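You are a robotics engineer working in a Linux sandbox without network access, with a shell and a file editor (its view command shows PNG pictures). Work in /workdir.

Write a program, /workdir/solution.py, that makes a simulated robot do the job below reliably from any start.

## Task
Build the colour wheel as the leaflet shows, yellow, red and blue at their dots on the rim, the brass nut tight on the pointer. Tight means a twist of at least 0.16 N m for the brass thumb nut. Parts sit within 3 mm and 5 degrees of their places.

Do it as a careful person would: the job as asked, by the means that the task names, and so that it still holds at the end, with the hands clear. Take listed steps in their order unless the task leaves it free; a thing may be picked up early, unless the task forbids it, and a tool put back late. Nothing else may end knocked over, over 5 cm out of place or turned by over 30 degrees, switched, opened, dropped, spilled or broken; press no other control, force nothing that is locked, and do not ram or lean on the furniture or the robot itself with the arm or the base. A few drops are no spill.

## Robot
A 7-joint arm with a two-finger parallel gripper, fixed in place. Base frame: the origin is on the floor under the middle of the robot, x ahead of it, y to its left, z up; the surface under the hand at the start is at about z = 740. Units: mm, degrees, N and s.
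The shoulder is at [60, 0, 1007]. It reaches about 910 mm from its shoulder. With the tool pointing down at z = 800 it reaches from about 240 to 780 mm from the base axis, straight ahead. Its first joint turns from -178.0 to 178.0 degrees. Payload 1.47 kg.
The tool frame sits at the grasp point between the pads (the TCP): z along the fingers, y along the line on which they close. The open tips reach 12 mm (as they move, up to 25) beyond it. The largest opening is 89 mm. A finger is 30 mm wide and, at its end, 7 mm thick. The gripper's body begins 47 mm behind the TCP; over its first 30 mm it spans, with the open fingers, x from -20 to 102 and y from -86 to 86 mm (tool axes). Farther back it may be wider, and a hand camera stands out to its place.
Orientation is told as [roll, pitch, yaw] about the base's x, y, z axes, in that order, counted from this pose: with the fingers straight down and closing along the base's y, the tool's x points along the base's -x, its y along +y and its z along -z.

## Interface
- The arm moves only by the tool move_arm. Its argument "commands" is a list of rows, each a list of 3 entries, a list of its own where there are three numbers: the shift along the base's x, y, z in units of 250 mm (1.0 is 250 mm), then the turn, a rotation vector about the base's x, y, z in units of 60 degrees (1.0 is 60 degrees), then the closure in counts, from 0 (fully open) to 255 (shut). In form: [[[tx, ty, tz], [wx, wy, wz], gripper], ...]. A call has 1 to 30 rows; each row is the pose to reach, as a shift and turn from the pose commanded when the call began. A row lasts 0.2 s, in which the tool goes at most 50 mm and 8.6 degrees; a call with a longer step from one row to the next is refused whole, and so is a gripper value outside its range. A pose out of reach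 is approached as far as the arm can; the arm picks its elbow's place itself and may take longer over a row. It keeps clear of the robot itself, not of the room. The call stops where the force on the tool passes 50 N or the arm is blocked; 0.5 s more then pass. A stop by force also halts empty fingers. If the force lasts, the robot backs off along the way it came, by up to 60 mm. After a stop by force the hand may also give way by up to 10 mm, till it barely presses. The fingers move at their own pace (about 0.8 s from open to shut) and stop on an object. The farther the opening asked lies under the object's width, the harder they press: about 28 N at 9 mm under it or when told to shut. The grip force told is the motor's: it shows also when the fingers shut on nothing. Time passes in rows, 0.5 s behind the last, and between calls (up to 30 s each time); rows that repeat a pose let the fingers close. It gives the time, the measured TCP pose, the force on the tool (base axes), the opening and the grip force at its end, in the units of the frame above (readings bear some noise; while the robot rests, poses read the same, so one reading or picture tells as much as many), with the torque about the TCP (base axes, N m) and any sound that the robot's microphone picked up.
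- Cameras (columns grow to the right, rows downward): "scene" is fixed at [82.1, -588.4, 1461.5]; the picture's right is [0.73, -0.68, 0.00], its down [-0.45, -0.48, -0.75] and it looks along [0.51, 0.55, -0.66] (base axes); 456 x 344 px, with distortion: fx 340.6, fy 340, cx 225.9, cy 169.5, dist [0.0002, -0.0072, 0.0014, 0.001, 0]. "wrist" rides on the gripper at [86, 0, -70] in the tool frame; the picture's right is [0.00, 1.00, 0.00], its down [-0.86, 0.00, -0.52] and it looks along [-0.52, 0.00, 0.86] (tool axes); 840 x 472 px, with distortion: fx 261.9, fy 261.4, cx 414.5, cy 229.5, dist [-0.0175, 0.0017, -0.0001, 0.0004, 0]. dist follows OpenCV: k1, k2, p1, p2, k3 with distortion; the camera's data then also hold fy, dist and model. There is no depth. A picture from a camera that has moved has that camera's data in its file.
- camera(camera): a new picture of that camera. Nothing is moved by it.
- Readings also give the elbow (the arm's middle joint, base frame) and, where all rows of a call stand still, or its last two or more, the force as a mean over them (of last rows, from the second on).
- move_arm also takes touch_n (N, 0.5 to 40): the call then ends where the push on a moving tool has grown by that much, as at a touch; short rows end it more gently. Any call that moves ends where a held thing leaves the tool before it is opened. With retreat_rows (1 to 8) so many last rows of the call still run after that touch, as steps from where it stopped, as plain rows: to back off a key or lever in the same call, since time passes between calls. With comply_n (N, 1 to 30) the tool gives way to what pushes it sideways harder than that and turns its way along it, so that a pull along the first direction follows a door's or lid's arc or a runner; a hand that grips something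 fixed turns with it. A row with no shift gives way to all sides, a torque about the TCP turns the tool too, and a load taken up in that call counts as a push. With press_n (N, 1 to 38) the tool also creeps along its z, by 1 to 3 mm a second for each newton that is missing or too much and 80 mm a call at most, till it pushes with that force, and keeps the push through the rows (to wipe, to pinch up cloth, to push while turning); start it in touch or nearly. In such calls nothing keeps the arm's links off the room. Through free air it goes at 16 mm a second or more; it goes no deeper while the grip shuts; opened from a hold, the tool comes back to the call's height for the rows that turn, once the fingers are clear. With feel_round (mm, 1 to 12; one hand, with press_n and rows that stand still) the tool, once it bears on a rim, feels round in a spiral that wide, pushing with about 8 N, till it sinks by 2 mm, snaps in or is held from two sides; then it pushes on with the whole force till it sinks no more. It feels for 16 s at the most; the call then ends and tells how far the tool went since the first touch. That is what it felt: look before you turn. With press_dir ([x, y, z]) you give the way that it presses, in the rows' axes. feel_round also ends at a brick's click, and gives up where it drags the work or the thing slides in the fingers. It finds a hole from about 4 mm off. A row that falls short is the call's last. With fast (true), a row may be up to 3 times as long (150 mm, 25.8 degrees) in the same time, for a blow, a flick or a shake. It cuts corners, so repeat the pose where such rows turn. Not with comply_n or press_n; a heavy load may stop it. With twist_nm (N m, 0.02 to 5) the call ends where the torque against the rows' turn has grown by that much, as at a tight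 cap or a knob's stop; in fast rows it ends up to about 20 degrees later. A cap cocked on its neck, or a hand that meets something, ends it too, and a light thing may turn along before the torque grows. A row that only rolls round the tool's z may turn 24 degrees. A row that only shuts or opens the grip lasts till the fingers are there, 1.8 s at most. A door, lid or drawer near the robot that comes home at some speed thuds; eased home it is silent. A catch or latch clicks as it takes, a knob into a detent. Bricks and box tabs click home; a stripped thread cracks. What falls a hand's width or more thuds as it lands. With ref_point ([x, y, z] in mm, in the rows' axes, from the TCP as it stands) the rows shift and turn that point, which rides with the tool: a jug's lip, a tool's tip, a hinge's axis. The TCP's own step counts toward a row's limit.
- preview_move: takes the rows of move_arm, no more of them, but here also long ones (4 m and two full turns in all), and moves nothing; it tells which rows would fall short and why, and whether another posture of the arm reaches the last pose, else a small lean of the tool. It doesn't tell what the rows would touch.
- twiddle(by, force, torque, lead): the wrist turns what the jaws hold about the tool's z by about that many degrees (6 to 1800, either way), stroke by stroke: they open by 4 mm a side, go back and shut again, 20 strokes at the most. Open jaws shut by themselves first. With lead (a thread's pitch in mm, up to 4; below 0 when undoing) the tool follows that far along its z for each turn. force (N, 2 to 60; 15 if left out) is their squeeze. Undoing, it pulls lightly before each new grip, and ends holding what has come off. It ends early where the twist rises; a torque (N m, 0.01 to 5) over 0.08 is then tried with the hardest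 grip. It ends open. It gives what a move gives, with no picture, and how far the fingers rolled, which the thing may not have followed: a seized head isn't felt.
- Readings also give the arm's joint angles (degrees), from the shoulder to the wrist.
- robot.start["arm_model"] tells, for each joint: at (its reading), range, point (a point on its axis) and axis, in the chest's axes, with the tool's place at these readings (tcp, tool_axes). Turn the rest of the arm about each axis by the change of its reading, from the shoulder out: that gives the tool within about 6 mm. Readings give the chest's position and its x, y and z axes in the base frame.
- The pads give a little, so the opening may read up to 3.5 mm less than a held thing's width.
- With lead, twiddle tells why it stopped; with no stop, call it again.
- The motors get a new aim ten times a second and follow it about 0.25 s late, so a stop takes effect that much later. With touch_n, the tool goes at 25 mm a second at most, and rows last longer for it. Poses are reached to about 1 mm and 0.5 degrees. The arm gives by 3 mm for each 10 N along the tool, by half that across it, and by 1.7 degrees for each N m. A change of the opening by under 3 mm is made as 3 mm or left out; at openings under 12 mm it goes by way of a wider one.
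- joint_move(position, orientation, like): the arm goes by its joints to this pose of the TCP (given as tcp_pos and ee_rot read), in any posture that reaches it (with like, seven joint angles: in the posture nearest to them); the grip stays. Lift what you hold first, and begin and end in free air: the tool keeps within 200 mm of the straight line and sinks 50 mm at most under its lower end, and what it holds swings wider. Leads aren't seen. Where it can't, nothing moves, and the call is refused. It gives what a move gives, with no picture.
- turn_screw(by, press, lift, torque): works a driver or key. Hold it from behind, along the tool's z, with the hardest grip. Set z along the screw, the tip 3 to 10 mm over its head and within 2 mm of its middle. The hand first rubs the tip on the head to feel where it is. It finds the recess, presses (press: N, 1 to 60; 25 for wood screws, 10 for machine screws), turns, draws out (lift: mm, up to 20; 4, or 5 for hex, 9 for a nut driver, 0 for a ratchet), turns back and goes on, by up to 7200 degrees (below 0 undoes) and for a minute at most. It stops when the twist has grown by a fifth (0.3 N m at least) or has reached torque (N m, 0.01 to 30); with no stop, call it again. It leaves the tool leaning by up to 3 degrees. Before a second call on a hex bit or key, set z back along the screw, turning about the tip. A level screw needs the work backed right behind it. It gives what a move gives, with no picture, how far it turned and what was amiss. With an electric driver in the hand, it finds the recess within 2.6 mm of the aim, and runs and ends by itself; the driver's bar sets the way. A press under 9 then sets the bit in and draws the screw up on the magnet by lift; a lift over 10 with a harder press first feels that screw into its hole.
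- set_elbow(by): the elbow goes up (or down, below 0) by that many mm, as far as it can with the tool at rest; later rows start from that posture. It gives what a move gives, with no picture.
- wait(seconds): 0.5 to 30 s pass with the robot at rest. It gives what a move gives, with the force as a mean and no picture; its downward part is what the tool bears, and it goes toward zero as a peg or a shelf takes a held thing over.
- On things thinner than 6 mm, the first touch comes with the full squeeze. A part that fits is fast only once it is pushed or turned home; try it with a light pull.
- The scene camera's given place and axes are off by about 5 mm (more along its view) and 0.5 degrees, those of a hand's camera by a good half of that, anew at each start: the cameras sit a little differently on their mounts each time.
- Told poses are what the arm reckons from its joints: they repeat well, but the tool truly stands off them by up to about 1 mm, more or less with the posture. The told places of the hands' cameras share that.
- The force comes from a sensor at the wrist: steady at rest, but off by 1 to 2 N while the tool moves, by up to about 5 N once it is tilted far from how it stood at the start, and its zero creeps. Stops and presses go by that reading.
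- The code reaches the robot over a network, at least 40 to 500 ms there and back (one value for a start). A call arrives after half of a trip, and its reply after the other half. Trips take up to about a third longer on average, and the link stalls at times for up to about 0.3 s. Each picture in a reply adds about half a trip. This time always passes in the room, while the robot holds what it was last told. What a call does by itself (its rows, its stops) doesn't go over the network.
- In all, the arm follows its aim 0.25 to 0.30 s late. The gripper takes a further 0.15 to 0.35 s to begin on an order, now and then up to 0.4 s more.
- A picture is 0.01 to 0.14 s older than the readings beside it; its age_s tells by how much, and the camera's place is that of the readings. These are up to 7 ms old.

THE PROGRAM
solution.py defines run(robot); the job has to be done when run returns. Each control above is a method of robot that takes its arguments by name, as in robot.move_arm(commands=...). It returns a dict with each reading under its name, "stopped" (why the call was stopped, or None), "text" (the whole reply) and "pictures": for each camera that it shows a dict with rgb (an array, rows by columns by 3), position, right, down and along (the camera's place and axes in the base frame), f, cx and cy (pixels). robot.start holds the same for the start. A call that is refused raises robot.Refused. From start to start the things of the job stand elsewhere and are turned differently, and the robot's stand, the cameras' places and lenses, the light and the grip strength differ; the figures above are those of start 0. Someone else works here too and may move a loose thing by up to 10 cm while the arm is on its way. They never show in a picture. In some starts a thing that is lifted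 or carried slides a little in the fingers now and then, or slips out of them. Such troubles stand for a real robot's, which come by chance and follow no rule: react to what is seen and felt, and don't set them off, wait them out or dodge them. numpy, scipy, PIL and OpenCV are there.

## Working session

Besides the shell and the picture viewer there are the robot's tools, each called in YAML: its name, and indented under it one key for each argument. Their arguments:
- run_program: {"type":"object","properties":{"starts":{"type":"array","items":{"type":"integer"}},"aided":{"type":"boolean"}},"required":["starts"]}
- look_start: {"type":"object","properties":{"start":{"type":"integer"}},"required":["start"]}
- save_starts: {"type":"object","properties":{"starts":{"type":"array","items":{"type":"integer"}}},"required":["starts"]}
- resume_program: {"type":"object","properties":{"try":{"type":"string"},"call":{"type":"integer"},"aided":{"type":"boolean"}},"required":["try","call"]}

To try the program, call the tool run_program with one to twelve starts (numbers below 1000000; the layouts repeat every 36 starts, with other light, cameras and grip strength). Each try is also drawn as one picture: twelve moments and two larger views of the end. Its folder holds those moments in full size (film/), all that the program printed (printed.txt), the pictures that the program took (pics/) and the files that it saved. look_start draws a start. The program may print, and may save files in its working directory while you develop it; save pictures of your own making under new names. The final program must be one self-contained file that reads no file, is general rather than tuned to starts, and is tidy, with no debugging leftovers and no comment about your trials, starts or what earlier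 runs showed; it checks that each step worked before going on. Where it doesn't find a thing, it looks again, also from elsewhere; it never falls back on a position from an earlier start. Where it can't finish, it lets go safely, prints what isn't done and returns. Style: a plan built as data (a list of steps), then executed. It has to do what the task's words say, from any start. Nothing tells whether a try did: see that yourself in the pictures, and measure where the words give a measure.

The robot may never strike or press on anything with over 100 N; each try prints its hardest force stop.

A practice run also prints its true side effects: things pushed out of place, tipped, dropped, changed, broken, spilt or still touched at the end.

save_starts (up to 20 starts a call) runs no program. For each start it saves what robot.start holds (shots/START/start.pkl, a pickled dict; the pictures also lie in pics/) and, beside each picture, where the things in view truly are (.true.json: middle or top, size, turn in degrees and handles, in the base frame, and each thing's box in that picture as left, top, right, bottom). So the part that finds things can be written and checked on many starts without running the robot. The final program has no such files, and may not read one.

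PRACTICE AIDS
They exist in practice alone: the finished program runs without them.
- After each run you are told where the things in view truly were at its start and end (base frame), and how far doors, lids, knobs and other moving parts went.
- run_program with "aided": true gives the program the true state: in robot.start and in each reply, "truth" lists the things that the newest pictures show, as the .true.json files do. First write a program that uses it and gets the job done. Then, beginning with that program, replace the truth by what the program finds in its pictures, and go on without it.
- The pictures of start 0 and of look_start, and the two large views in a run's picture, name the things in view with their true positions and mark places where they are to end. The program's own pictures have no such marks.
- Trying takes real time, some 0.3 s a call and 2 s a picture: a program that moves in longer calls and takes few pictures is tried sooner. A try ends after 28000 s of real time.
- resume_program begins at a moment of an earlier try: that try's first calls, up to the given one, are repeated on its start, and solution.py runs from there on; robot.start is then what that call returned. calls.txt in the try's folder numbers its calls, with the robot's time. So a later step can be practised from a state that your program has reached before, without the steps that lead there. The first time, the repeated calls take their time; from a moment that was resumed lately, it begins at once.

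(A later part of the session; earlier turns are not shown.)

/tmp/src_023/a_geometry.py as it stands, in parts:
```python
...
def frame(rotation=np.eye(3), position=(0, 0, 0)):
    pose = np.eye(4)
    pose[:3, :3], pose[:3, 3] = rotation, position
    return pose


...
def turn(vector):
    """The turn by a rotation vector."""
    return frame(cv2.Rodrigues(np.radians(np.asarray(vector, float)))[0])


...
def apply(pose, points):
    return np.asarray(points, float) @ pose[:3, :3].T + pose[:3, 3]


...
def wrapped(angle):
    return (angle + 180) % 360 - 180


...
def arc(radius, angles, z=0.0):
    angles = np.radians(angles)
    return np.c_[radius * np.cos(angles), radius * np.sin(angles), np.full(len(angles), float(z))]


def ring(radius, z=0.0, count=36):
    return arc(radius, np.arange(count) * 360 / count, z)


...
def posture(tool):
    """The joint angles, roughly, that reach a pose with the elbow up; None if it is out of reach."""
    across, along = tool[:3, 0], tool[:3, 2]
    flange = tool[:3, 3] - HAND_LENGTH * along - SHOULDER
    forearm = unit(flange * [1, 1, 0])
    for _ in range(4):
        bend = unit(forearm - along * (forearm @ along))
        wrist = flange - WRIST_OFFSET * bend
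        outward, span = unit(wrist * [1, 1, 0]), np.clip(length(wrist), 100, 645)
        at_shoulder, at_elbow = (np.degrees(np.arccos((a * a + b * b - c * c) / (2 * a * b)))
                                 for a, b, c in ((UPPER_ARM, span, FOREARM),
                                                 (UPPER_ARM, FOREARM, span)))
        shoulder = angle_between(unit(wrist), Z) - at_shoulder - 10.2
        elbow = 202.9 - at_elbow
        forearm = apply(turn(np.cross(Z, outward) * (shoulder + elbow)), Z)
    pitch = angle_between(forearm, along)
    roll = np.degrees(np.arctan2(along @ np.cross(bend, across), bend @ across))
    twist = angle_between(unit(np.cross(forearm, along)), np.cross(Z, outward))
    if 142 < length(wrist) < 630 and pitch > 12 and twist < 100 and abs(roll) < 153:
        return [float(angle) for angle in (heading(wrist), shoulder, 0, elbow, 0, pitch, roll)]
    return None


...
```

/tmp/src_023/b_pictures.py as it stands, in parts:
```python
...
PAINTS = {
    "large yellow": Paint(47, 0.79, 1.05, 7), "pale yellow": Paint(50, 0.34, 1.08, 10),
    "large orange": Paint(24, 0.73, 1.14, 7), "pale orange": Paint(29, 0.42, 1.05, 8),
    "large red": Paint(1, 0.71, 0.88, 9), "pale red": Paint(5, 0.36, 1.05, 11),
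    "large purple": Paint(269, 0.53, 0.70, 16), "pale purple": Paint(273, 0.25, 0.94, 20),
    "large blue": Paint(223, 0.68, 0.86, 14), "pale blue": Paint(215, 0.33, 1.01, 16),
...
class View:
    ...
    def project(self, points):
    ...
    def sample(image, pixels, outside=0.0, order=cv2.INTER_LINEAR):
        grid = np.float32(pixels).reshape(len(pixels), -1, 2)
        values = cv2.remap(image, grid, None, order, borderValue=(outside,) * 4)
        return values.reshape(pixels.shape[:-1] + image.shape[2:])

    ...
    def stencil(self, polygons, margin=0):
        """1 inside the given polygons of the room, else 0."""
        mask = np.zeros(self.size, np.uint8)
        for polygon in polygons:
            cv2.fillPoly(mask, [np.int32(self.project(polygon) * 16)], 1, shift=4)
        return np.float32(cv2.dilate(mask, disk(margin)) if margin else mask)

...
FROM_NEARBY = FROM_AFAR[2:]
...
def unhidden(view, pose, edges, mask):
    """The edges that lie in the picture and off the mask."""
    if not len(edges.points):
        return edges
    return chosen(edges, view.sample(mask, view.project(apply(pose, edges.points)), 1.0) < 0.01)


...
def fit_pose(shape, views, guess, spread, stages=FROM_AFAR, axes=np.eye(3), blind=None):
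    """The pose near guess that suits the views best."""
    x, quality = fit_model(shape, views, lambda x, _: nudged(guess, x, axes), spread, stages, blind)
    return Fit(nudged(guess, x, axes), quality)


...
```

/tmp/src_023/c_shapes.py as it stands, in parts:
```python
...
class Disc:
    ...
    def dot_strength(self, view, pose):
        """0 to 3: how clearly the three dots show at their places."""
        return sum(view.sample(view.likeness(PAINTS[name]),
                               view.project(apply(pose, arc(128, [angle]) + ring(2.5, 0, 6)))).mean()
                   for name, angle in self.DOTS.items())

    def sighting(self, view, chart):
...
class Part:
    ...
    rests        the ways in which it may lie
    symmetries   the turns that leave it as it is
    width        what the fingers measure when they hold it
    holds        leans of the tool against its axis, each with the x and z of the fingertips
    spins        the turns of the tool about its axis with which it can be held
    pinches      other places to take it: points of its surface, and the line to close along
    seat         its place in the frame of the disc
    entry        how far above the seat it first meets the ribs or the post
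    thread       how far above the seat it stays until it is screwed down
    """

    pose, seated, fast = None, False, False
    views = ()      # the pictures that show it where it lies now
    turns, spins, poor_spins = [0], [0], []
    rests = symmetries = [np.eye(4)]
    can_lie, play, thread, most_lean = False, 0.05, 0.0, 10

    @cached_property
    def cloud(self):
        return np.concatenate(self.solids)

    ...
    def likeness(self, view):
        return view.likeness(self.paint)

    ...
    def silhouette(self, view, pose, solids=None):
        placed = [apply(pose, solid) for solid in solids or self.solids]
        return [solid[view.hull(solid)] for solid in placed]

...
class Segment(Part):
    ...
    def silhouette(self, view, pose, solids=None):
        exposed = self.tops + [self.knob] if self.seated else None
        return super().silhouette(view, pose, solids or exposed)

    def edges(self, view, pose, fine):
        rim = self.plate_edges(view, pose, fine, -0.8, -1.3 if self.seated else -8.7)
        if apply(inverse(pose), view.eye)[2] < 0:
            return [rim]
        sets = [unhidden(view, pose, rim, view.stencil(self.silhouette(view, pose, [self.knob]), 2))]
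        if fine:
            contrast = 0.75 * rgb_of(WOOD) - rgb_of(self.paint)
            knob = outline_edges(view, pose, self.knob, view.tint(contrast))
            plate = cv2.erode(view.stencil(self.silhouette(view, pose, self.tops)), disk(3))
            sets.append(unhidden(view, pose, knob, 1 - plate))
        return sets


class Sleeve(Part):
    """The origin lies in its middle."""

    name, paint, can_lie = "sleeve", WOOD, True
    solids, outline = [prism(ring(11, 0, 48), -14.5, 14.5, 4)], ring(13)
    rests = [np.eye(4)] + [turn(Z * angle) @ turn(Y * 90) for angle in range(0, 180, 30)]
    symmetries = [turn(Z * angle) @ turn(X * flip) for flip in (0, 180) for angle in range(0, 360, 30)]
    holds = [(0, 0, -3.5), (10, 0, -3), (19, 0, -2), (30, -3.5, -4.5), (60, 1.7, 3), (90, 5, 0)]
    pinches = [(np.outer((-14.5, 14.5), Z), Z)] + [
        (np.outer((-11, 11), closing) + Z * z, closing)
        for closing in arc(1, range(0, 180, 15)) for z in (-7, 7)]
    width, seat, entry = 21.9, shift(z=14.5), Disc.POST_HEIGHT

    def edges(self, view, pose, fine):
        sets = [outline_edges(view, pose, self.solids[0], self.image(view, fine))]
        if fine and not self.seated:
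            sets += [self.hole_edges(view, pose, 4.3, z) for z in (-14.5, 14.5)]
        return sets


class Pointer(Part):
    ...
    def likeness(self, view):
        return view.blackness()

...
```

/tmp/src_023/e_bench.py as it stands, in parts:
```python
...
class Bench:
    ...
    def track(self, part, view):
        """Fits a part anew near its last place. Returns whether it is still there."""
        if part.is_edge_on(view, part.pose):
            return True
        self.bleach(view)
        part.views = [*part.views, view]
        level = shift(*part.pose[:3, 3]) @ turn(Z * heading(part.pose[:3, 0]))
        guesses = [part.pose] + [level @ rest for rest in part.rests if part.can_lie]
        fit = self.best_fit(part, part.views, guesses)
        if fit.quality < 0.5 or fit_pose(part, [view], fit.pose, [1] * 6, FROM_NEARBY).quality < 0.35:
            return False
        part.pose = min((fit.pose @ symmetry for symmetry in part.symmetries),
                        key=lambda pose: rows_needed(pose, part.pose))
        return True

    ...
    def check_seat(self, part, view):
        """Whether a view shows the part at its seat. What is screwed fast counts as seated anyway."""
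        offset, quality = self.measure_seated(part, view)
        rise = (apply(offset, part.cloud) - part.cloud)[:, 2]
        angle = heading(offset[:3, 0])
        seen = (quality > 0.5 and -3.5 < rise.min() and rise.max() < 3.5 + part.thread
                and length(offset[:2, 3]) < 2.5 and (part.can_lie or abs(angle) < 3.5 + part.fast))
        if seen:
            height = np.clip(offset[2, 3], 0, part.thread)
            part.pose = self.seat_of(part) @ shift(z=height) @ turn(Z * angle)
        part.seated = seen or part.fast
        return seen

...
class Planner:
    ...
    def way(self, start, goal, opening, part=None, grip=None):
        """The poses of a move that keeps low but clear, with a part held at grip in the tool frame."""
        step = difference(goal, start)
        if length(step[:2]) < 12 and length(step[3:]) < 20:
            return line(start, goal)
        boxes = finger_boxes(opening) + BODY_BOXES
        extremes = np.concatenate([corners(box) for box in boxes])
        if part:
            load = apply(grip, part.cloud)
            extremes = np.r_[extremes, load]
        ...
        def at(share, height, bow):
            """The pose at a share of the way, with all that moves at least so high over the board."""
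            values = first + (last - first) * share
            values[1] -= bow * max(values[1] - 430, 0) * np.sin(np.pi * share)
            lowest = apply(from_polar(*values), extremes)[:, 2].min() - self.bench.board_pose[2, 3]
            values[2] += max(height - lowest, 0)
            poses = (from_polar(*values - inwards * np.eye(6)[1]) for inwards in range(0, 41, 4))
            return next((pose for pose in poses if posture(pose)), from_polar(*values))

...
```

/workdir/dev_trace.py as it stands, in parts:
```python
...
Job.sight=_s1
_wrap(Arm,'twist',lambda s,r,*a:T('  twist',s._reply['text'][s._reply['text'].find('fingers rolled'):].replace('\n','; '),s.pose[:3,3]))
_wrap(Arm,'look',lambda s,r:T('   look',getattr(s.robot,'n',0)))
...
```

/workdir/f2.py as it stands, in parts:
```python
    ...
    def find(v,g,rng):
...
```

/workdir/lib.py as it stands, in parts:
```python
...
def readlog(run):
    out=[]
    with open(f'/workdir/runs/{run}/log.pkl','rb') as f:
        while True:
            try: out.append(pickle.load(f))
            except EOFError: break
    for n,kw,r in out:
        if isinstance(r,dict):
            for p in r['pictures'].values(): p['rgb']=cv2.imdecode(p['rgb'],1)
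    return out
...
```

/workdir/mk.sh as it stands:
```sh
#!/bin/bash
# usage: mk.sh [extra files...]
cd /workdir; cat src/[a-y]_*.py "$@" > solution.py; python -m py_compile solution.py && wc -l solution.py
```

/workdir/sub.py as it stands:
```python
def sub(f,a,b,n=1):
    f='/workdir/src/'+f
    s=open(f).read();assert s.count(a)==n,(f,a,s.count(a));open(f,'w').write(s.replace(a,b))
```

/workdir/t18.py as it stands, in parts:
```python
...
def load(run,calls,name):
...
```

```bash
cd /workdir && python - <<'E'
from sub import sub
sub('a_geometry.py','''"""The joint angles, roughly, that reach a pose with the elbow up; None if it is out of reach."""''','''"""The joint angles, roughly, that reach a pose with the elbow up; None if out of reach."""''')
sub('c_shapes.py','''        return sum(view.sample(view.likeness(PAINTS[name]),
                               view.project(apply(pose, arc(128, [angle]) + ring(2.5, 0, 6)))).mean()
                   for name, angle in self.DOTS.items())
''','''        dots = {name: apply(pose, arc(128, [angle]) + ring(2.5, 0, 6))
                for name, angle in self.DOTS.items()}
        return sum(view.sample(view.likeness(PAINTS[name]), view.project(dot)).mean()
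                   for name, dot in dots.items())
''')
sub('c_shapes.py','''        sets = [unhidden(view, pose, rim, view.stencil(self.silhouette(view, pose, [self.knob]), 2))]
''','''        behind_knob = view.stencil(self.silhouette(view, pose, [self.knob]), 2)
        sets = [unhidden(view, pose, rim, behind_knob)]
''')
sub('c_shapes.py','''    symmetries = [turn(Z * angle) @ turn(X * flip) for flip in (0, 180) for angle in range(0, 360, 30)]
''','''    symmetries = [turn(Z * angle) @ turn(X * flip)
                  for flip in (0, 180) for angle in range(0, 360, 30)]
''')
sub('e_bench.py','''        if fit.quality < 0.5 or fit_pose(part, [view], fit.pose, [1] * 6, FROM_NEARBY).quality < 0.35:
            return False
''','''        if (fit.quality < 0.5
                or fit_pose(part, [view], fit.pose, np.ones(6), FROM_NEARBY).quality < 0.35):
            return False
''')
sub('e_bench.py','Whether a view shows the part at its seat. What is screwed fast counts as seated anyway.','Whether a view shows the part at its seat. What is screwed fast stays seated anyway.')
sub('e_bench.py','The poses of a move that keeps low but clear, with a part held at grip in the tool frame.','The poses of a move that keeps low but clear; grip places a held part in the tool.')
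sub('e_bench.py','The pose at a share of the way, with all that moves at least so high over the board.','The pose at a share of the way, with hand and load at least so high over the board.')
sub('c_shapes.py','''    thread       how far above the seat it stays until it is screwed down
''','''    thread       how far above the seat it stays until it is screwed down
    play         how far it may be off its seat sideways
    most_lean    the greatest lean of a hold from which it can be set in
    can_lie      whether it is round and may lie on its side
''')
E
./mk.sh; awk 'length>100{print FILENAME": "FNR": "$0}' src/*.py; grep -n twiddle runs/023_start21/calls.txt | cut -c1-160
cat > solution.py <<'E'
import numpy as np
def run(robot):
    def show(tag,r):
        t={x['name']:x for x in r.get('truth') or []}
        print(tag,'tz',r['torque'][2],'yaw',r['ee_rot'][2],'w',r['width'],'nut',t.get('brass thumb nut',{}).get('yaw'),'ptr',t.get('wheel pointer',{}).get('yaw'),'disc',t.get('colour wheel disc',{}).get('yaw'))
    show('open',robot.wait(seconds=1))
    show('shut',robot.move_arm(commands=[[[0,0,0],[0,0,0],255]]*3))
    for sense,n in ((-1,8),(1,18)):
        for k in range(n):
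            r=robot.move_arm(commands=[[[0,0,0],[0,0,sense*1.0/60],255]]*3);show(f'{sense} {k}',r)
E
```

```text
1631 solution.py
src/e_bench.py: 337:             """The pose at a share of the way, with hand and load at least so high over the board."""
364:364 814.7 s twiddle
365:365 877.5 s twiddle
366:366 913.3 s twiddle
```

resume_program:
  try: "023_start21"
  call: 366
  aided: true

```text
start 21: the program ran to its end; ended at 948 s after 28 calls; force stops 0; side effects: wheel knob is still touched; picture: runs/024_start21/film.png
truly, at the start (base frame, mm): large yellow segment middle [639.0, 524.0, 762.0], turned 15.0 degrees; pale yellow segment middle [367.0, -357.0, 753.0], turned -149.0 degrees; large orange segment middle [339.0, -209.0, 753.0], turned 57.0 degrees; pale orange segment middle [738.0, 438.0, 762.0], turned 8.0 degrees; large red segment middle [558.0, 455.0, 762.0], turned 0.0 degrees; pale red segment middle [740.0, -208.0, 762.0], turned 89.0 degrees; large purple segment middle [702.0, -288.0, 762.0], turned -105.0 degrees; pale purple segment middle [471.0, 330.0, 762.0], turned 0.0 degrees; large blue segment middle [558.0, -275.0, 762.0], turned 0.0 degrees; pale blue segment middle [551.0, 330.0, 762.0], turned 0.0 degrees; large green segment middle [425.0, 456.0, 760.0], turned 16.0 degrees; pale green segment middle [342.0, -72.0, 753.0], turned -16.0 degrees; pointer sleeve middle [375.0, 296.0, 754.0], turned 145.0 degrees; wheel pointer middle [607.0, -83.0, 761.0], turned 0.0 degrees; brass thumb nut middle [440.0, -101.0, 759.0], turned -169.0 degrees
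truly, at the end (base frame, mm): large yellow segment middle [669.0, 91.0, 778.0], turned 0.0 degrees; pale yellow segment middle [622.0, 90.0, 778.0], turned 0.0 degrees; large orange segment middle [621.0, 10.0, 778.0], turned -60.0 degrees; pale orange segment middle [599.0, 50.0, 778.0], turned -59.0 degrees; large red segment middle [528.0, 9.0, 778.0], turned -120.0 degrees; pale red segment middle [551.0, 49.0, 778.0], turned -120.0 degrees; large purple segment middle [481.0, 90.0, 778.0], turned 180.0 degrees; pale purple segment middle [527.0, 91.0, 778.0], turned -180.0 degrees; large blue segment middle [528.0, 172.0, 778.0], turned 120.0 degrees; pale blue segment middle [551.0, 133.0, 778.0], turned 120.0 degrees; large green segment middle [622.0, 173.0, 778.0], turned 60.0 degrees; pale green segment middle [599.0, 133.0, 778.0], turned 59.0 degrees; pointer sleeve middle [575.0, 91.0, 786.0], turned 116.0 degrees; wheel pointer middle [575.0, 91.0, 805.0], turned 92.0 degrees; brass thumb nut middle [575.0, 91.0, 819.0], turned -172.0 degrees; colour wheel disc middle [575.0, 91.0, 786.0], turned -90.0 degrees
open tz -0.03 yaw -158.2 w 37.6 nut 179.0 ptr 90.0 disc -90.0
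shut tz -0.09 yaw -158.2 w 24.1 nut 179.0 ptr 90.0 disc -90.0
-1 0 tz 0.2 yaw -158.9 w 24.1 nut 179.0 ptr 90.0 disc -90.0
-1 1 tz 0.27 yaw -159.8 w 24.1 nut 179.0 ptr 90.0 disc -90.0
-1 2 tz 0.2 yaw -160.6 w 24.1 nut 178.0 ptr 90.0 disc -90.0
-1 3 tz 0.18 yaw -161.8 w 24.4 nut 178.0 ptr 89.0 disc -90.0
-1 4 tz 0.29 yaw -162.5 w 24.4 nut 177.0 ptr 89.0 disc -90.0
-1 5 tz 0.25 yaw -163.7 w 24.4 nut 176.0 ptr 89.0 disc -90.0
-1 6 tz 0.33 yaw -164.7 w 24.4 nut 176.0 ptr 89.0 disc -90.0
-1 7 tz 0.37 yaw -165.5 w 24.4 nut 175.0 ptr 89.0 disc -90.0
1 0 tz 0.1 yaw -165.0 w 24.4 nut 175.0 ptr 89.0 disc -90.0
1 1 tz 0.03 yaw -164.3 w 24.4 nut 175.0 ptr 89.0 disc -90.0
1 2 tz -0.1 yaw -163.4 w 24.1 nut 175.0 ptr 89.0 disc -90.0
1 3 tz -0.12 yaw -162.5 w 24.1 nut 175.0 ptr 89.0 disc -90.0
1 4 tz -0.2 yaw -161.6 w 24.1 nut 176.0 ptr 89.0 disc -90.0
1 5 tz -0.25 yaw -160.6 w 24.1 nut 176.0 ptr 89.0 disc -90.0
1 6 tz -0.3 yaw -159.7 w 24.1 nut 177.0 ptr 89.0 disc -90.0
1 7 tz -0.17 yaw -158.8 w 24.1 nut 178.0 ptr 90.0 disc -90.0
1 8 tz -0.27 yaw -157.5 w 24.1 nut 179.0 ptr 90.0 disc -90.0
1 9 tz -0.15 yaw -156.7 w 24.1 nut 179.0 ptr 90.0 disc -90.0
1 10 tz -0.21 yaw -155.4 w 24.1 nut -179.0 ptr 90.0 disc -90.0
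1 11 tz -0.16 yaw -154.5 w 24.1 nut -178.0 ptr 91.0 disc -90.0
1 12 tz -0.12 yaw -153.7 w 24.1 nut -178.0 ptr 91.0 disc -90.0
1 13 tz -0.11 yaw -152.6 w 24.1 nut -176.0 ptr 91.0 disc -90.0
1 14 tz -0.22 yaw -151.5 w 24.1 nut -175.0 ptr 91.0 disc -90.0
1 15 tz -0.11 yaw -150.5 w 24.1 nut -174.0 ptr 92.0 disc -90.0
1 16 tz -0.13 yaw -149.3 w 24.1 nut -173.0 ptr 92.0 disc -90.0
1 17 tz -0.13 yaw -148.4 w 24.1 nut -172.0 ptr 92.0 disc -90.0
```

```bash
cd /workdir && python - <<'E'
from sub import sub
sub('e_bench.py','The pose at a share of the way, with hand and load at least so high over the board.','The pose at a share of the way, with hand and load so high over the board.')
E
./mk.sh && cat > t24.py <<'E'
# nut yaw before and after each twiddle (aided runs)
from lib import *
import os
for run in sorted(os.listdir('runs')):
    if run[:3] not in sys.argv[1:] or not os.path.exists(f'runs/{run}/log.pkl'): continue
    log=[];f=open(f'runs/{run}/log.pkl','rb')
    while True:
        try: log.append(pickle.load(f))
        except EOFError: break
    ks=[k for k,(n,_,_) in enumerate(log) if n=='twiddle']
    if not ks: continue
    def nut(k):
        t={x['name']:x for x in log[k][2].get('truth') or []};n=t.get('brass thumb nut');return n and (n['yaw'],n['centre'][2])
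    a,b=nut(ks[0]-1),nut(len(log)-1) or nut(ks[-1])
    txt=log[ks[-1]][2]['text'];
    print(run,'before',a,'after',b,'turned',a and b and wrapped(b[0]-a[0]),'|',txt[txt.find('fingers rolled'):].replace('\n','; ')[:110],log[ks[-1]][2].get('sound'))
E
python t24.py 016 022 023; python - <<'E'
from lib import *
log=readlog('023_start19');print([r['text'] for n,_,r in log if n=='twiddle'][-1])
E
```

```text
1631 solution.py
016_start0 before (67.0, 827.0) after (44.0, 819.0) turned -23.0 | fingers rolled: 183.0; strokes: 4; stopped: the twist at the wrist rose to the torque asked for None
016_start10 before (111.0, 827.0) after (97.0, 819.0) turned -14.0 | fingers rolled: 146.0; strokes: 3; stopped: the twist at the wrist rose to the torque asked for None
016_start3 before (-114.0, 827.0) after (-136.0, 819.0) turned -22.0 | fingers rolled: 212.0; strokes: 4; stopped: the twist at the wrist rose to the torque asked for None
016_start7 before (-158.0, 827.0) after (178.0, 819.0) turned -24.0 | fingers rolled: 221.0; strokes: 4; stopped: the twist at the wrist rose to the torque asked for None
016_start8 before (-68.0, 827.0) after (-90.0, 819.0) turned -22.0 | fingers rolled: 213.0; strokes: 4; stopped: the twist at the wrist rose to the torque asked for None
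016_start9 before (112.0, 827.0) after (89.0, 819.0) turned -23.0 | fingers rolled: 220.0; strokes: 4; stopped: the twist at the wrist rose to the torque asked for None
022_start11 before (-158.0, 827.0) after (-180.0, 819.0) turned -22.0 | fingers rolled: 200.0; strokes: 4; stopped: the twist at the wrist rose to the torque asked for None
022_start12 before (-23.0, 827.0) after (-45.0, 819.0) turned -22.0 | fingers rolled: 205.0; strokes: 4; stopped: the twist at the wrist rose to the torque asked for None
022_start13 before (67.0, 827.0) after (46.0, 819.0) turned -21.0 | fingers rolled: 221.0; strokes: 4; stopped: the twist at the wrist rose to the torque asked for None
022_start14 before (67.0, 827.0) after (44.0, 819.0) turned -23.0 | fingers rolled: 205.0; strokes: 4; stopped: the twist at the wrist rose to the torque asked for None
022_start15 before (112.0, 827.0) after (89.0, 819.0) turned -23.0 | fingers rolled: 182.0; strokes: 4; stopped: the twist at the wrist rose to the torque asked for None
022_start16 before (67.0, 827.0) after (45.0, 819.0) turned -22.0 | fingers rolled: 183.0; strokes: 4; stopped: the twist at the wrist rose to the torque asked for None
023_start19 before (112.0, 827.0) after (97.0, 819.0) turned -15.0 | fingers rolled: 183.0; strokes: 4; stopped: the twist at the wrist rose to the torque asked for None
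023_start20 before (-68.0, 827.0) after (-89.0, 819.0) turned -21.0 | fingers rolled: 222.0; strokes: 4; stopped: the twist at the wrist rose to the torque asked for None
023_start21 before (-159.0, 827.0) after (179.0, 819.0) turned -22.0 | fingers rolled: 221.0; strokes: 4; stopped: the twist at the wrist rose to the torque asked for None
023_start22 before (-157.0, 827.0) after (179.0, 819.0) turned -24.0 | fingers rolled: 221.0; strokes: 4; stopped: the twist at the wrist rose to the torque asked for None
023_start23 before (-68.0, 827.0) after (-89.0, 819.0) turned -21.0 | fingers rolled: 213.0; strokes: 4; stopped: the twist at the wrist rose to the torque asked for None
023_start25 before (-69.0, 827.0) after (-89.0, 819.0) turned -20.0 | fingers rolled: 182.0; strokes: 4; stopped: the twist at the wrist rose to the torque asked for None
023_start30 before (158.0, 827.0) after (136.0, 819.0) turned -22.0 | fingers rolled: 219.0; strokes: 4; stopped: the twist at the wrist rose to the torque asked for None
t: 1017.5
tcp_pos: [574.9, -10.6, 844.9]
ee_rot: [-0.8, -0.6, 164.7]
force: [0.5, -0.6, -0.9]
mean force: [0.47, -0.63, -0.96]
torque: [0.09, 0.07, 0.0]
width: 37.6
finger_force: 0.1
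joint angles: [7.7, 17.8, -9.7, 115.7, 5.2, 47.3, 10.2]
elbow: [198.9, 10.1, 1270.0]
chest position: [-0.1, 0.1, 1007.0]
chest axes: [[1.0, 0.0, 0.0], [0.0, 1.0, 0.0], [0.0, 0.0, 1.0]]
fingers rolled: 183.0
strokes: 4
stopped: the twist at the wrist rose to the torque asked for
```

```bash
cd /workdir && cat > solution.py <<'E'
import numpy as np
def run(robot):
    def show(tag,n):
        rs=[robot.wait(seconds=0.5) for _ in range(n)];r=rs[-1]
        t={x['name']:x for x in r.get('truth') or []}
        z=np.array([q['torque'][2] for q in rs])
        print(tag,'tz',z.mean().round(3),z,'yaw',r['ee_rot'][2],'nut',t.get('brass thumb nut',{}).get('yaw'),'ptr',t.get('wheel pointer',{}).get('yaw'),'disc',t.get('colour wheel disc',{}).get('yaw'),[k for k in r if 'sound' in k or 'heard' in k])
    show('open',12)
    robot.move_arm(commands=[[[0,0,0],[0,0,0],255]]*3);show('shut',6)
    for k in range(14):
        r=robot.move_arm(commands=[[[0,0,0],[0,0,-3/60],255]]*2)
        if 'crack' in r['text']: print(r['text'])
        show(f'{k} {r["torque"][2]}',6)
    robot.move_arm(commands=[[[0,0,0],[0,0,0],145]]*3);show('open',6)
E
```

```text
(no output)
```

```bash
cd /workdir && grep twiddle runs/023_start19/calls.txt
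```

```text
384 921.1 s twiddle
385 983.1 s twiddle
386 1017.5 s twiddle
```

resume_program:
  try: "023_start19"
  call: 386
  aided: true

```text
start 19: the program ran to its end; ended at 1171 s after 124 calls; force stops 0; side effects: none; picture: runs/025_start19/film.png
truly, at the start (base frame, mm): large yellow segment middle [741.0, 330.0, 762.0], turned 93.0 degrees; pale yellow segment middle [305.0, -194.0, 753.0], turned -68.0 degrees; large orange segment middle [446.0, -375.0, 762.0], turned 17.0 degrees; pale orange segment middle [694.0, 217.0, 762.0], turned -53.0 degrees; large red segment middle [525.0, 437.0, 762.0], turned 165.0 degrees; pale red segment middle [676.0, -289.0, 762.0], turned 124.0 degrees; large purple segment middle [708.0, -443.0, 762.0], turned 163.0 degrees; pale purple segment middle [542.0, 293.0, 762.0], turned 167.0 degrees; large blue segment middle [558.0, -375.0, 762.0], turned 0.0 degrees; pale blue segment middle [332.0, 76.0, 753.0], turned 97.0 degrees; large green segment middle [390.0, 362.0, 758.0], turned 61.0 degrees; pale green segment middle [374.0, -37.0, 753.0], turned -88.0 degrees; pointer sleeve middle [369.0, 166.0, 754.0], turned -12.0 degrees; wheel pointer middle [607.0, -183.0, 761.0], turned 0.0 degrees; brass thumb nut middle [293.0, -88.0, 750.0], turned 74.0 degrees; colour wheel disc middle [575.0, -10.0, 786.0], turned -90.0 degrees
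truly, at the end (base frame, mm): large yellow segment middle [669.0, -11.0, 778.0], turned 0.0 degrees; pale yellow segment middle [622.0, -11.0, 778.0], turned 0.0 degrees; large orange segment middle [622.0, -91.0, 778.0], turned -60.0 degrees; pale orange segment middle [599.0, -51.0, 778.0], turned -60.0 degrees; large red segment middle [527.0, -91.0, 778.0], turned -120.0 degrees; pale red segment middle [551.0, -52.0, 778.0], turned -120.0 degrees; large purple segment middle [481.0, -11.0, 778.0], turned 180.0 degrees; pale purple segment middle [528.0, -11.0, 778.0], turned 180.0 degrees; large blue segment middle [529.0, 71.0, 778.0], turned 119.0 degrees; pale blue segment middle [552.0, 31.0, 778.0], turned 120.0 degrees; large green segment middle [622.0, 70.0, 778.0], turned 60.0 degrees; pale green segment middle [599.0, 31.0, 778.0], turned 60.0 degrees; pointer sleeve middle [574.0, -10.0, 786.0], turned -68.0 degrees; wheel pointer middle [575.0, -10.0, 805.0], turned 86.0 degrees; brass thumb nut middle [575.0, -11.0, 819.0], turned 83.0 degrees; colour wheel disc middle [575.0, -11.0, 786.0], turned -90.0 degrees
open tz 0.007 [0.01 0.01 0.01 0.   0.01 0.01 0.01 0.   0.   0.01 0.01 0.01] yaw 164.7 nut 97.0 ptr 90.0 disc -90.0 []
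shut tz 0.032 [0.02 0.03 0.05 0.01 0.03 0.05] yaw 164.7 nut 97.0 ptr 90.0 disc -90.0 []
0 0.24 tz 0.06 [0.09 0.03 0.07 0.09 0.05 0.03] yaw 162.1 nut 95.0 ptr 89.0 disc -90.0 []
1 0.23 tz 0.102 [0.13 0.15 0.14 0.03 0.09 0.07] yaw 159.0 nut 92.0 ptr 89.0 disc -90.0 []
2 0.28 tz 0.127 [0.22 0.15 0.09 0.09 0.12 0.09] yaw 156.0 nut 90.0 ptr 89.0 disc -90.0 []
3 0.31 tz 0.117 [0.11 0.12 0.07 0.04 0.14 0.22] yaw 153.2 nut 87.0 ptr 88.0 disc -90.0 []
4 0.42 tz 0.142 [0.14 0.15 0.11 0.13 0.09 0.23] yaw 150.0 nut 86.0 ptr 88.0 disc -90.0 []
5 0.32 tz 0.16 [0.25 0.18 0.11 0.25 0.09 0.08] yaw 147.1 nut 85.0 ptr 87.0 disc -90.0 []
6 0.35 tz 0.148 [0.19 0.18 0.21 0.11 0.05 0.15] yaw 144.1 nut 84.0 ptr 87.0 disc -90.0 []
7 0.25 tz 0.183 [0.26 0.24 0.22 0.09 0.08 0.21] yaw 141.2 nut 84.0 ptr 87.0 disc -90.0 []
8 0.27 tz 0.143 [0.14 0.14 0.14 0.16 0.15 0.13] yaw 138.0 nut 83.0 ptr 87.0 disc -90.0 []
9 0.3 tz 0.123 [0.12 0.09 0.1  0.12 0.14 0.17] yaw 135.1 nut 83.0 ptr 86.0 disc -90.0 []
10 0.23 tz 0.14 [0.14 0.21 0.15 0.18 0.15 0.01] yaw 131.9 nut 83.0 ptr 86.0 disc -90.0 []
11 0.23 tz 0.08 [0.17 0.11 0.04 0.   0.05 0.11] yaw 129.0 nut 83.0 ptr 86.0 disc -90.0 []
12 0.21 tz 0.083 [ 0.16 -0.02  0.06  0.1   0.11  0.09] yaw 126.0 nut 83.0 ptr 86.0 disc -90.0 []
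13 0.16 tz 0.038 [0.02 0.01 0.07 0.07 0.04 0.02] yaw 122.6 nut 83.0 ptr 86.0 disc -90.0 []
open tz 0.0 [0. 0. 0. 0. 0. 0.] yaw 122.6 nut 83.0 ptr 86.0 disc -90.0 []
```

```bash
cd /workdir && cp solution.py probe_torque.py && ./mk.sh
```

```text
1631 solution.py
```

```bash
cd /workdir && cat > solution.py <<'E'
import numpy as np
def run(robot):
    def show(tag,r):
        t={x['name']:x for x in r.get('truth') or []};x=r['text']
        print(tag,'t',r['t'],'tz',r['torque'][2],'yaw',r['ee_rot'][2],'nut',t.get('brass thumb nut',{}).get('yaw'),'ptr',t.get('wheel pointer',{}).get('yaw'),x[x.find('fingers rolled'):].replace('\n','; ') if 'rolled' in x else '')
    show('start',robot.wait(seconds=0.5))
    for q in (0.26,0.26,0.3,0.3,0.36,0.42):
        show(q,robot.twiddle(by=30,force=15,torque=q,lead=1.25))
E
```

```text
(no output)
```

resume_program:
  try: "023_start19"
  call: 386
  aided: true

```text
start 19: the program ran to its end; ended at 1096 s after 7 calls; force stops 0; side effects: none; picture: runs/026_start19/film.png
truly, at the start (base frame, mm): large yellow segment middle [741.0, 330.0, 762.0], turned 93.0 degrees; pale yellow segment middle [305.0, -194.0, 753.0], turned -68.0 degrees; large orange segment middle [446.0, -375.0, 762.0], turned 17.0 degrees; pale orange segment middle [694.0, 217.0, 762.0], turned -53.0 degrees; large red segment middle [525.0, 437.0, 762.0], turned 165.0 degrees; pale red segment middle [676.0, -289.0, 762.0], turned 124.0 degrees; large purple segment middle [708.0, -443.0, 762.0], turned 163.0 degrees; pale purple segment middle [542.0, 293.0, 762.0], turned 167.0 degrees; large blue segment middle [558.0, -375.0, 762.0], turned 0.0 degrees; pale blue segment middle [332.0, 76.0, 753.0], turned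 97.0 degrees; large green segment middle [390.0, 362.0, 758.0], turned 61.0 degrees; pale green segment middle [374.0, -37.0, 753.0], turned -88.0 degrees; pointer sleeve middle [369.0, 166.0, 754.0], turned -12.0 degrees; wheel pointer middle [607.0, -183.0, 761.0], turned 0.0 degrees; brass thumb nut middle [293.0, -88.0, 750.0], turned 74.0 degrees; colour wheel disc middle [575.0, -10.0, 786.0], turned -90.0 degrees
truly, at the end (base frame, mm): large yellow segment middle [669.0, -11.0, 778.0], turned 0.0 degrees; pale yellow segment middle [622.0, -11.0, 778.0], turned 0.0 degrees; large orange segment middle [622.0, -91.0, 778.0], turned -60.0 degrees; pale orange segment middle [599.0, -51.0, 778.0], turned -60.0 degrees; large red segment middle [527.0, -91.0, 778.0], turned -120.0 degrees; pale red segment middle [551.0, -52.0, 778.0], turned -120.0 degrees; large purple segment middle [481.0, -11.0, 778.0], turned 180.0 degrees; pale purple segment middle [528.0, -11.0, 778.0], turned 180.0 degrees; large blue segment middle [529.0, 70.0, 778.0], turned 120.0 degrees; pale blue segment middle [552.0, 31.0, 778.0], turned 120.0 degrees; large green segment middle [621.0, 70.0, 778.0], turned 60.0 degrees; pale green segment middle [599.0, 31.0, 778.0], turned 60.0 degrees; pointer sleeve middle [574.0, -10.0, 786.0], turned -66.0 degrees; wheel pointer middle [575.0, -10.0, 805.0], turned 89.0 degrees; brass thumb nut middle [575.0, -11.0, 819.0], turned 85.0 degrees; colour wheel disc middle [575.0, -11.0, 786.0], turned -90.0 degrees
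start t 1018.8 tz 0.01 yaw 164.7 nut 97.0 ptr 90.0 
0.26 t 1030.9 tz -0.01 yaw 162.1 nut 94.0 ptr 90.0 fingers rolled: 1.0; strokes: 2; stopped: the twist at the wrist rose to the torque asked for
0.26 t 1043.6 tz 0.0 yaw 160.1 nut 92.0 ptr 90.0 fingers rolled: 1.0; strokes: 2; stopped: the twist at the wrist rose to the torque asked for
0.3 t 1056.0 tz 0.01 yaw 157.4 nut 90.0 ptr 90.0 fingers rolled: 1.0; strokes: 2; stopped: the twist at the wrist rose to the torque asked for
0.3 t 1068.2 tz 0.01 yaw 154.7 nut 87.0 ptr 90.0 fingers rolled: 1.0; strokes: 2; stopped: the twist at the wrist rose to the torque asked for
0.36 t 1080.9 tz 0.0 yaw 153.3 nut 86.0 ptr 90.0 fingers rolled: 1.0; strokes: 2; stopped: the twist at the wrist rose to the torque asked for
0.42 t 1095.6 tz 0.01 yaw 123.8 nut 85.0 ptr 89.0 fingers rolled: 30.0; strokes: 2
```

```bash
cd /workdir && cat > solution.py <<'E'
import numpy as np
def run(robot):
    def show(tag,r):
        t={x['name']:x for x in r.get('truth') or []};x=r['text']
        print(tag,'t',r['t'],'tz',r['torque'][2],'yaw',r['ee_rot'][2],'nut',t.get('brass thumb nut',{}).get('yaw'),'ptr',t.get('wheel pointer',{}).get('yaw'),r['finger_force'])
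    show('start',robot.wait(seconds=0.5))
    show('shut',robot.move_arm(commands=[[[0,0,0],[0,0,0],255]]*2))
    for k in range(3):
        show(k,robot.move_arm(commands=[[[0,0,0],[0,0,-a/60],255] for a in (4,8)]))
    show('open',robot.move_arm(commands=[[[0,0,0],[0,0,0],145]]*2))
E
```

```text
(no output)
```

resume_program:
  try: "023_start19"
  call: 386
  aided: true

```text
start 19: the program ran to its end; ended at 1026 s after 6 calls; force stops 0; side effects: none; picture: runs/027_start19/film.png
truly, at the start (base frame, mm): large yellow segment middle [741.0, 330.0, 762.0], turned 93.0 degrees; pale yellow segment middle [305.0, -194.0, 753.0], turned -68.0 degrees; large orange segment middle [446.0, -375.0, 762.0], turned 17.0 degrees; pale orange segment middle [694.0, 217.0, 762.0], turned -53.0 degrees; large red segment middle [525.0, 437.0, 762.0], turned 165.0 degrees; pale red segment middle [676.0, -289.0, 762.0], turned 124.0 degrees; large purple segment middle [708.0, -443.0, 762.0], turned 163.0 degrees; pale purple segment middle [542.0, 293.0, 762.0], turned 167.0 degrees; large blue segment middle [558.0, -375.0, 762.0], turned 0.0 degrees; pale blue segment middle [332.0, 76.0, 753.0], turned 97.0 degrees; large green segment middle [390.0, 362.0, 758.0], turned 61.0 degrees; pale green segment middle [374.0, -37.0, 753.0], turned -88.0 degrees; pointer sleeve middle [369.0, 166.0, 754.0], turned -12.0 degrees; wheel pointer middle [607.0, -183.0, 761.0], turned 0.0 degrees; brass thumb nut middle [293.0, -88.0, 750.0], turned 74.0 degrees; colour wheel disc middle [575.0, -10.0, 786.0], turned -90.0 degrees
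truly, at the end (base frame, mm): large yellow segment middle [669.0, -11.0, 778.0], turned 0.0 degrees; pale yellow segment middle [622.0, -11.0, 778.0], turned 0.0 degrees; large orange segment middle [622.0, -91.0, 778.0], turned -60.0 degrees; pale orange segment middle [599.0, -51.0, 778.0], turned -60.0 degrees; large red segment middle [527.0, -91.0, 778.0], turned -120.0 degrees; pale red segment middle [551.0, -52.0, 778.0], turned -120.0 degrees; large purple segment middle [481.0, -11.0, 778.0], turned 180.0 degrees; pale purple segment middle [528.0, -11.0, 778.0], turned 180.0 degrees; large blue segment middle [529.0, 70.0, 778.0], turned 120.0 degrees; pale blue segment middle [552.0, 31.0, 778.0], turned 120.0 degrees; large green segment middle [621.0, 70.0, 778.0], turned 60.0 degrees; pale green segment middle [599.0, 31.0, 778.0], turned 60.0 degrees; pointer sleeve middle [575.0, -10.0, 786.0], turned -66.0 degrees; wheel pointer middle [575.0, -10.0, 805.0], turned 89.0 degrees; brass thumb nut middle [575.0, -10.0, 819.0], turned 86.0 degrees; colour wheel disc middle [575.0, -10.0, 786.0], turned -90.0 degrees
start t 1018.8 tz 0.01 yaw 164.7 nut 97.0 ptr 90.0 0.1
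shut t 1020.5 tz 0.01 yaw 164.7 nut 97.0 ptr 90.0 27.9
0 t 1021.7 tz 0.39 yaw 157.3 nut 91.0 ptr 89.0 27.9
1 t 1022.9 tz 0.42 yaw 149.5 nut 86.0 ptr 89.0 27.4
2 t 1024.0 tz 0.32 yaw 141.4 nut 86.0 ptr 89.0 27.9
open t 1025.6 tz 0.0 yaw 140.8 nut 86.0 ptr 89.0 0.1
```

```bash
cd /workdir && ./mk.sh
```

```text
1631 solution.py
```

```bash
cd /workdir && cat mk.sh && cat src/d_arm.py
```

```text
#!/bin/bash
# usage: mk.sh [extra files...]
cd /workdir; cat src/[a-y]_*.py "$@" > solution.py; python -m py_compile solution.py && wc -l solution.py


# ---------------------------------------------------------------- the robot

OPENINGS = (0, 8, 13.9, 22.8, 32.8, 46.8, 68, 88.7)
CLOSURES = (255, 230, 215, 190, 160, 120, 60, 0)


class Arm:
    """The robot's controls, with poses in the frame in which its camera's place is told."""

    def __init__(self, robot):
        self.robot, self.closure = robot, 0
        self.mount, self.white = np.eye(4), None
        camera = told_pose(robot.start["pictures"]["wrist"])
        self.offset = (camera @ inverse(CAMERA))[:3, 3] - robot.start["tcp_pos"]
        self.read(robot.start)

    def read(self, reply):
        rotation = Rotation.from_euler("xyz", reply["ee_rot"], degrees=True).as_matrix()
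        self.pose = frame(rotation, reply["tcp_pos"] + self.offset) @ DOWN
        self.opening, self.joints = reply["width"], np.array(reply["joint angles"])
        return reply

    def follow(self, poses, **limits):
        """Passes through the poses, one to a row. Returns why it stopped short, or None."""
        start = self.pose
        poses = [pose for before, after in zip([start] + poses, poses)
                 for pose in steps_to(before, after, int(rows_needed(before, after)) + 1)]
        for first in range(0, len(poses), 21):
            chunk = poses[first:first + 21]
            steps = [difference(pose, start) for pose in chunk]
            rows = [[(step[:3] / 250).tolist(), (step[3:] / 60).tolist(), self.closure]
                    for step in steps]
            reply = self.read(self.robot.move_arm(commands=rows, **limits))
            start = chunk[-1]
            if reply["stopped"] or rows_needed(self.pose, start) > 0.25:
                return reply["stopped"] or "the pose is out of reach"
        return None

    def move(self, poses):
        """Passes through the poses and comes to rest."""
        stop = self.follow(poses + poses[-1:])
        if stop:
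            raise Setback(f"a move ended early: {stop}")

    def settle(self, goal):
        """Goes straight to the goal and takes out what the arm is left off by."""
        self.move(line(self.pose, goal))
        for _ in range(2):
            if length(difference(goal, self.pose)[:2]) > 0.2:
                self.move([goal])

    def feel(self, goal, pace, force=4.0):
        """Goes straight to the goal, so many mm to a row. Returns whether it met something."""
        step = difference(goal, self.pose)
        count = int(max(length(step[:3]) / pace, length(step[3:]))) + 1
        return self.follow(steps_to(self.pose, goal, count), touch_n=force) is not None

    def wriggle(self, width):
        """Presses down and feels round until what it holds sinks and bears again."""
        self.read(self.robot.move_arm(commands=[[[0, 0, 0], [0, 0, 0], self.closure]] * 5,
                                      press_n=5, press_dir=[0, 0, -1], feel_round=width))

    def grip(self, opening):
        self.closure = round(np.interp(opening, OPENINGS, CLOSURES))
        self.read(self.robot.move_arm(commands=[[[0, 0, 0], [0, 0, 0], self.closure]] * 2))

    def twist(self, torque, pitch):
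        """Screws on what is between the fingers. Returns why that ended, or None if it goes on."""
        reply = self.read(self.robot.twiddle(by=1800, force=15, torque=torque, lead=pitch))
        self.closure = round(np.interp(self.opening, OPENINGS, CLOSURES))
        return reply["stopped"]

    def swing_to(self, goal):
        """Goes by the joints, which also brings the elbow back up."""
        angles = Rotation.from_matrix((goal @ DOWN)[:3, :3]).as_euler("xyz", degrees=True)
        self.read(self.robot.joint_move(position=(goal[:3, 3] - self.offset).tolist(),
                                        orientation=angles.tolist(), like=posture(goal)))

    def raise_elbow(self):
        """Brings the elbow back up if it has wandered to a side."""
        joints = posture(self.pose)
        if joints and (abs(self.joints[2]) > 40 or abs(self.joints[6] - joints[6]) > 15):
            pose = self.pose
            self.swing_to(pose)
            self.move(line(self.pose, pose))

    def look(self):
        picture = self.robot.camera(camera="wrist")["pictures"]["wrist"]
        if self.white is None:
            self.white = white_of(picture)
        camera = told_pose(picture)
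        self.pose = camera @ inverse(CAMERA)
        return View(picture, camera @ self.mount, self.pose, self.opening, self.white)
```

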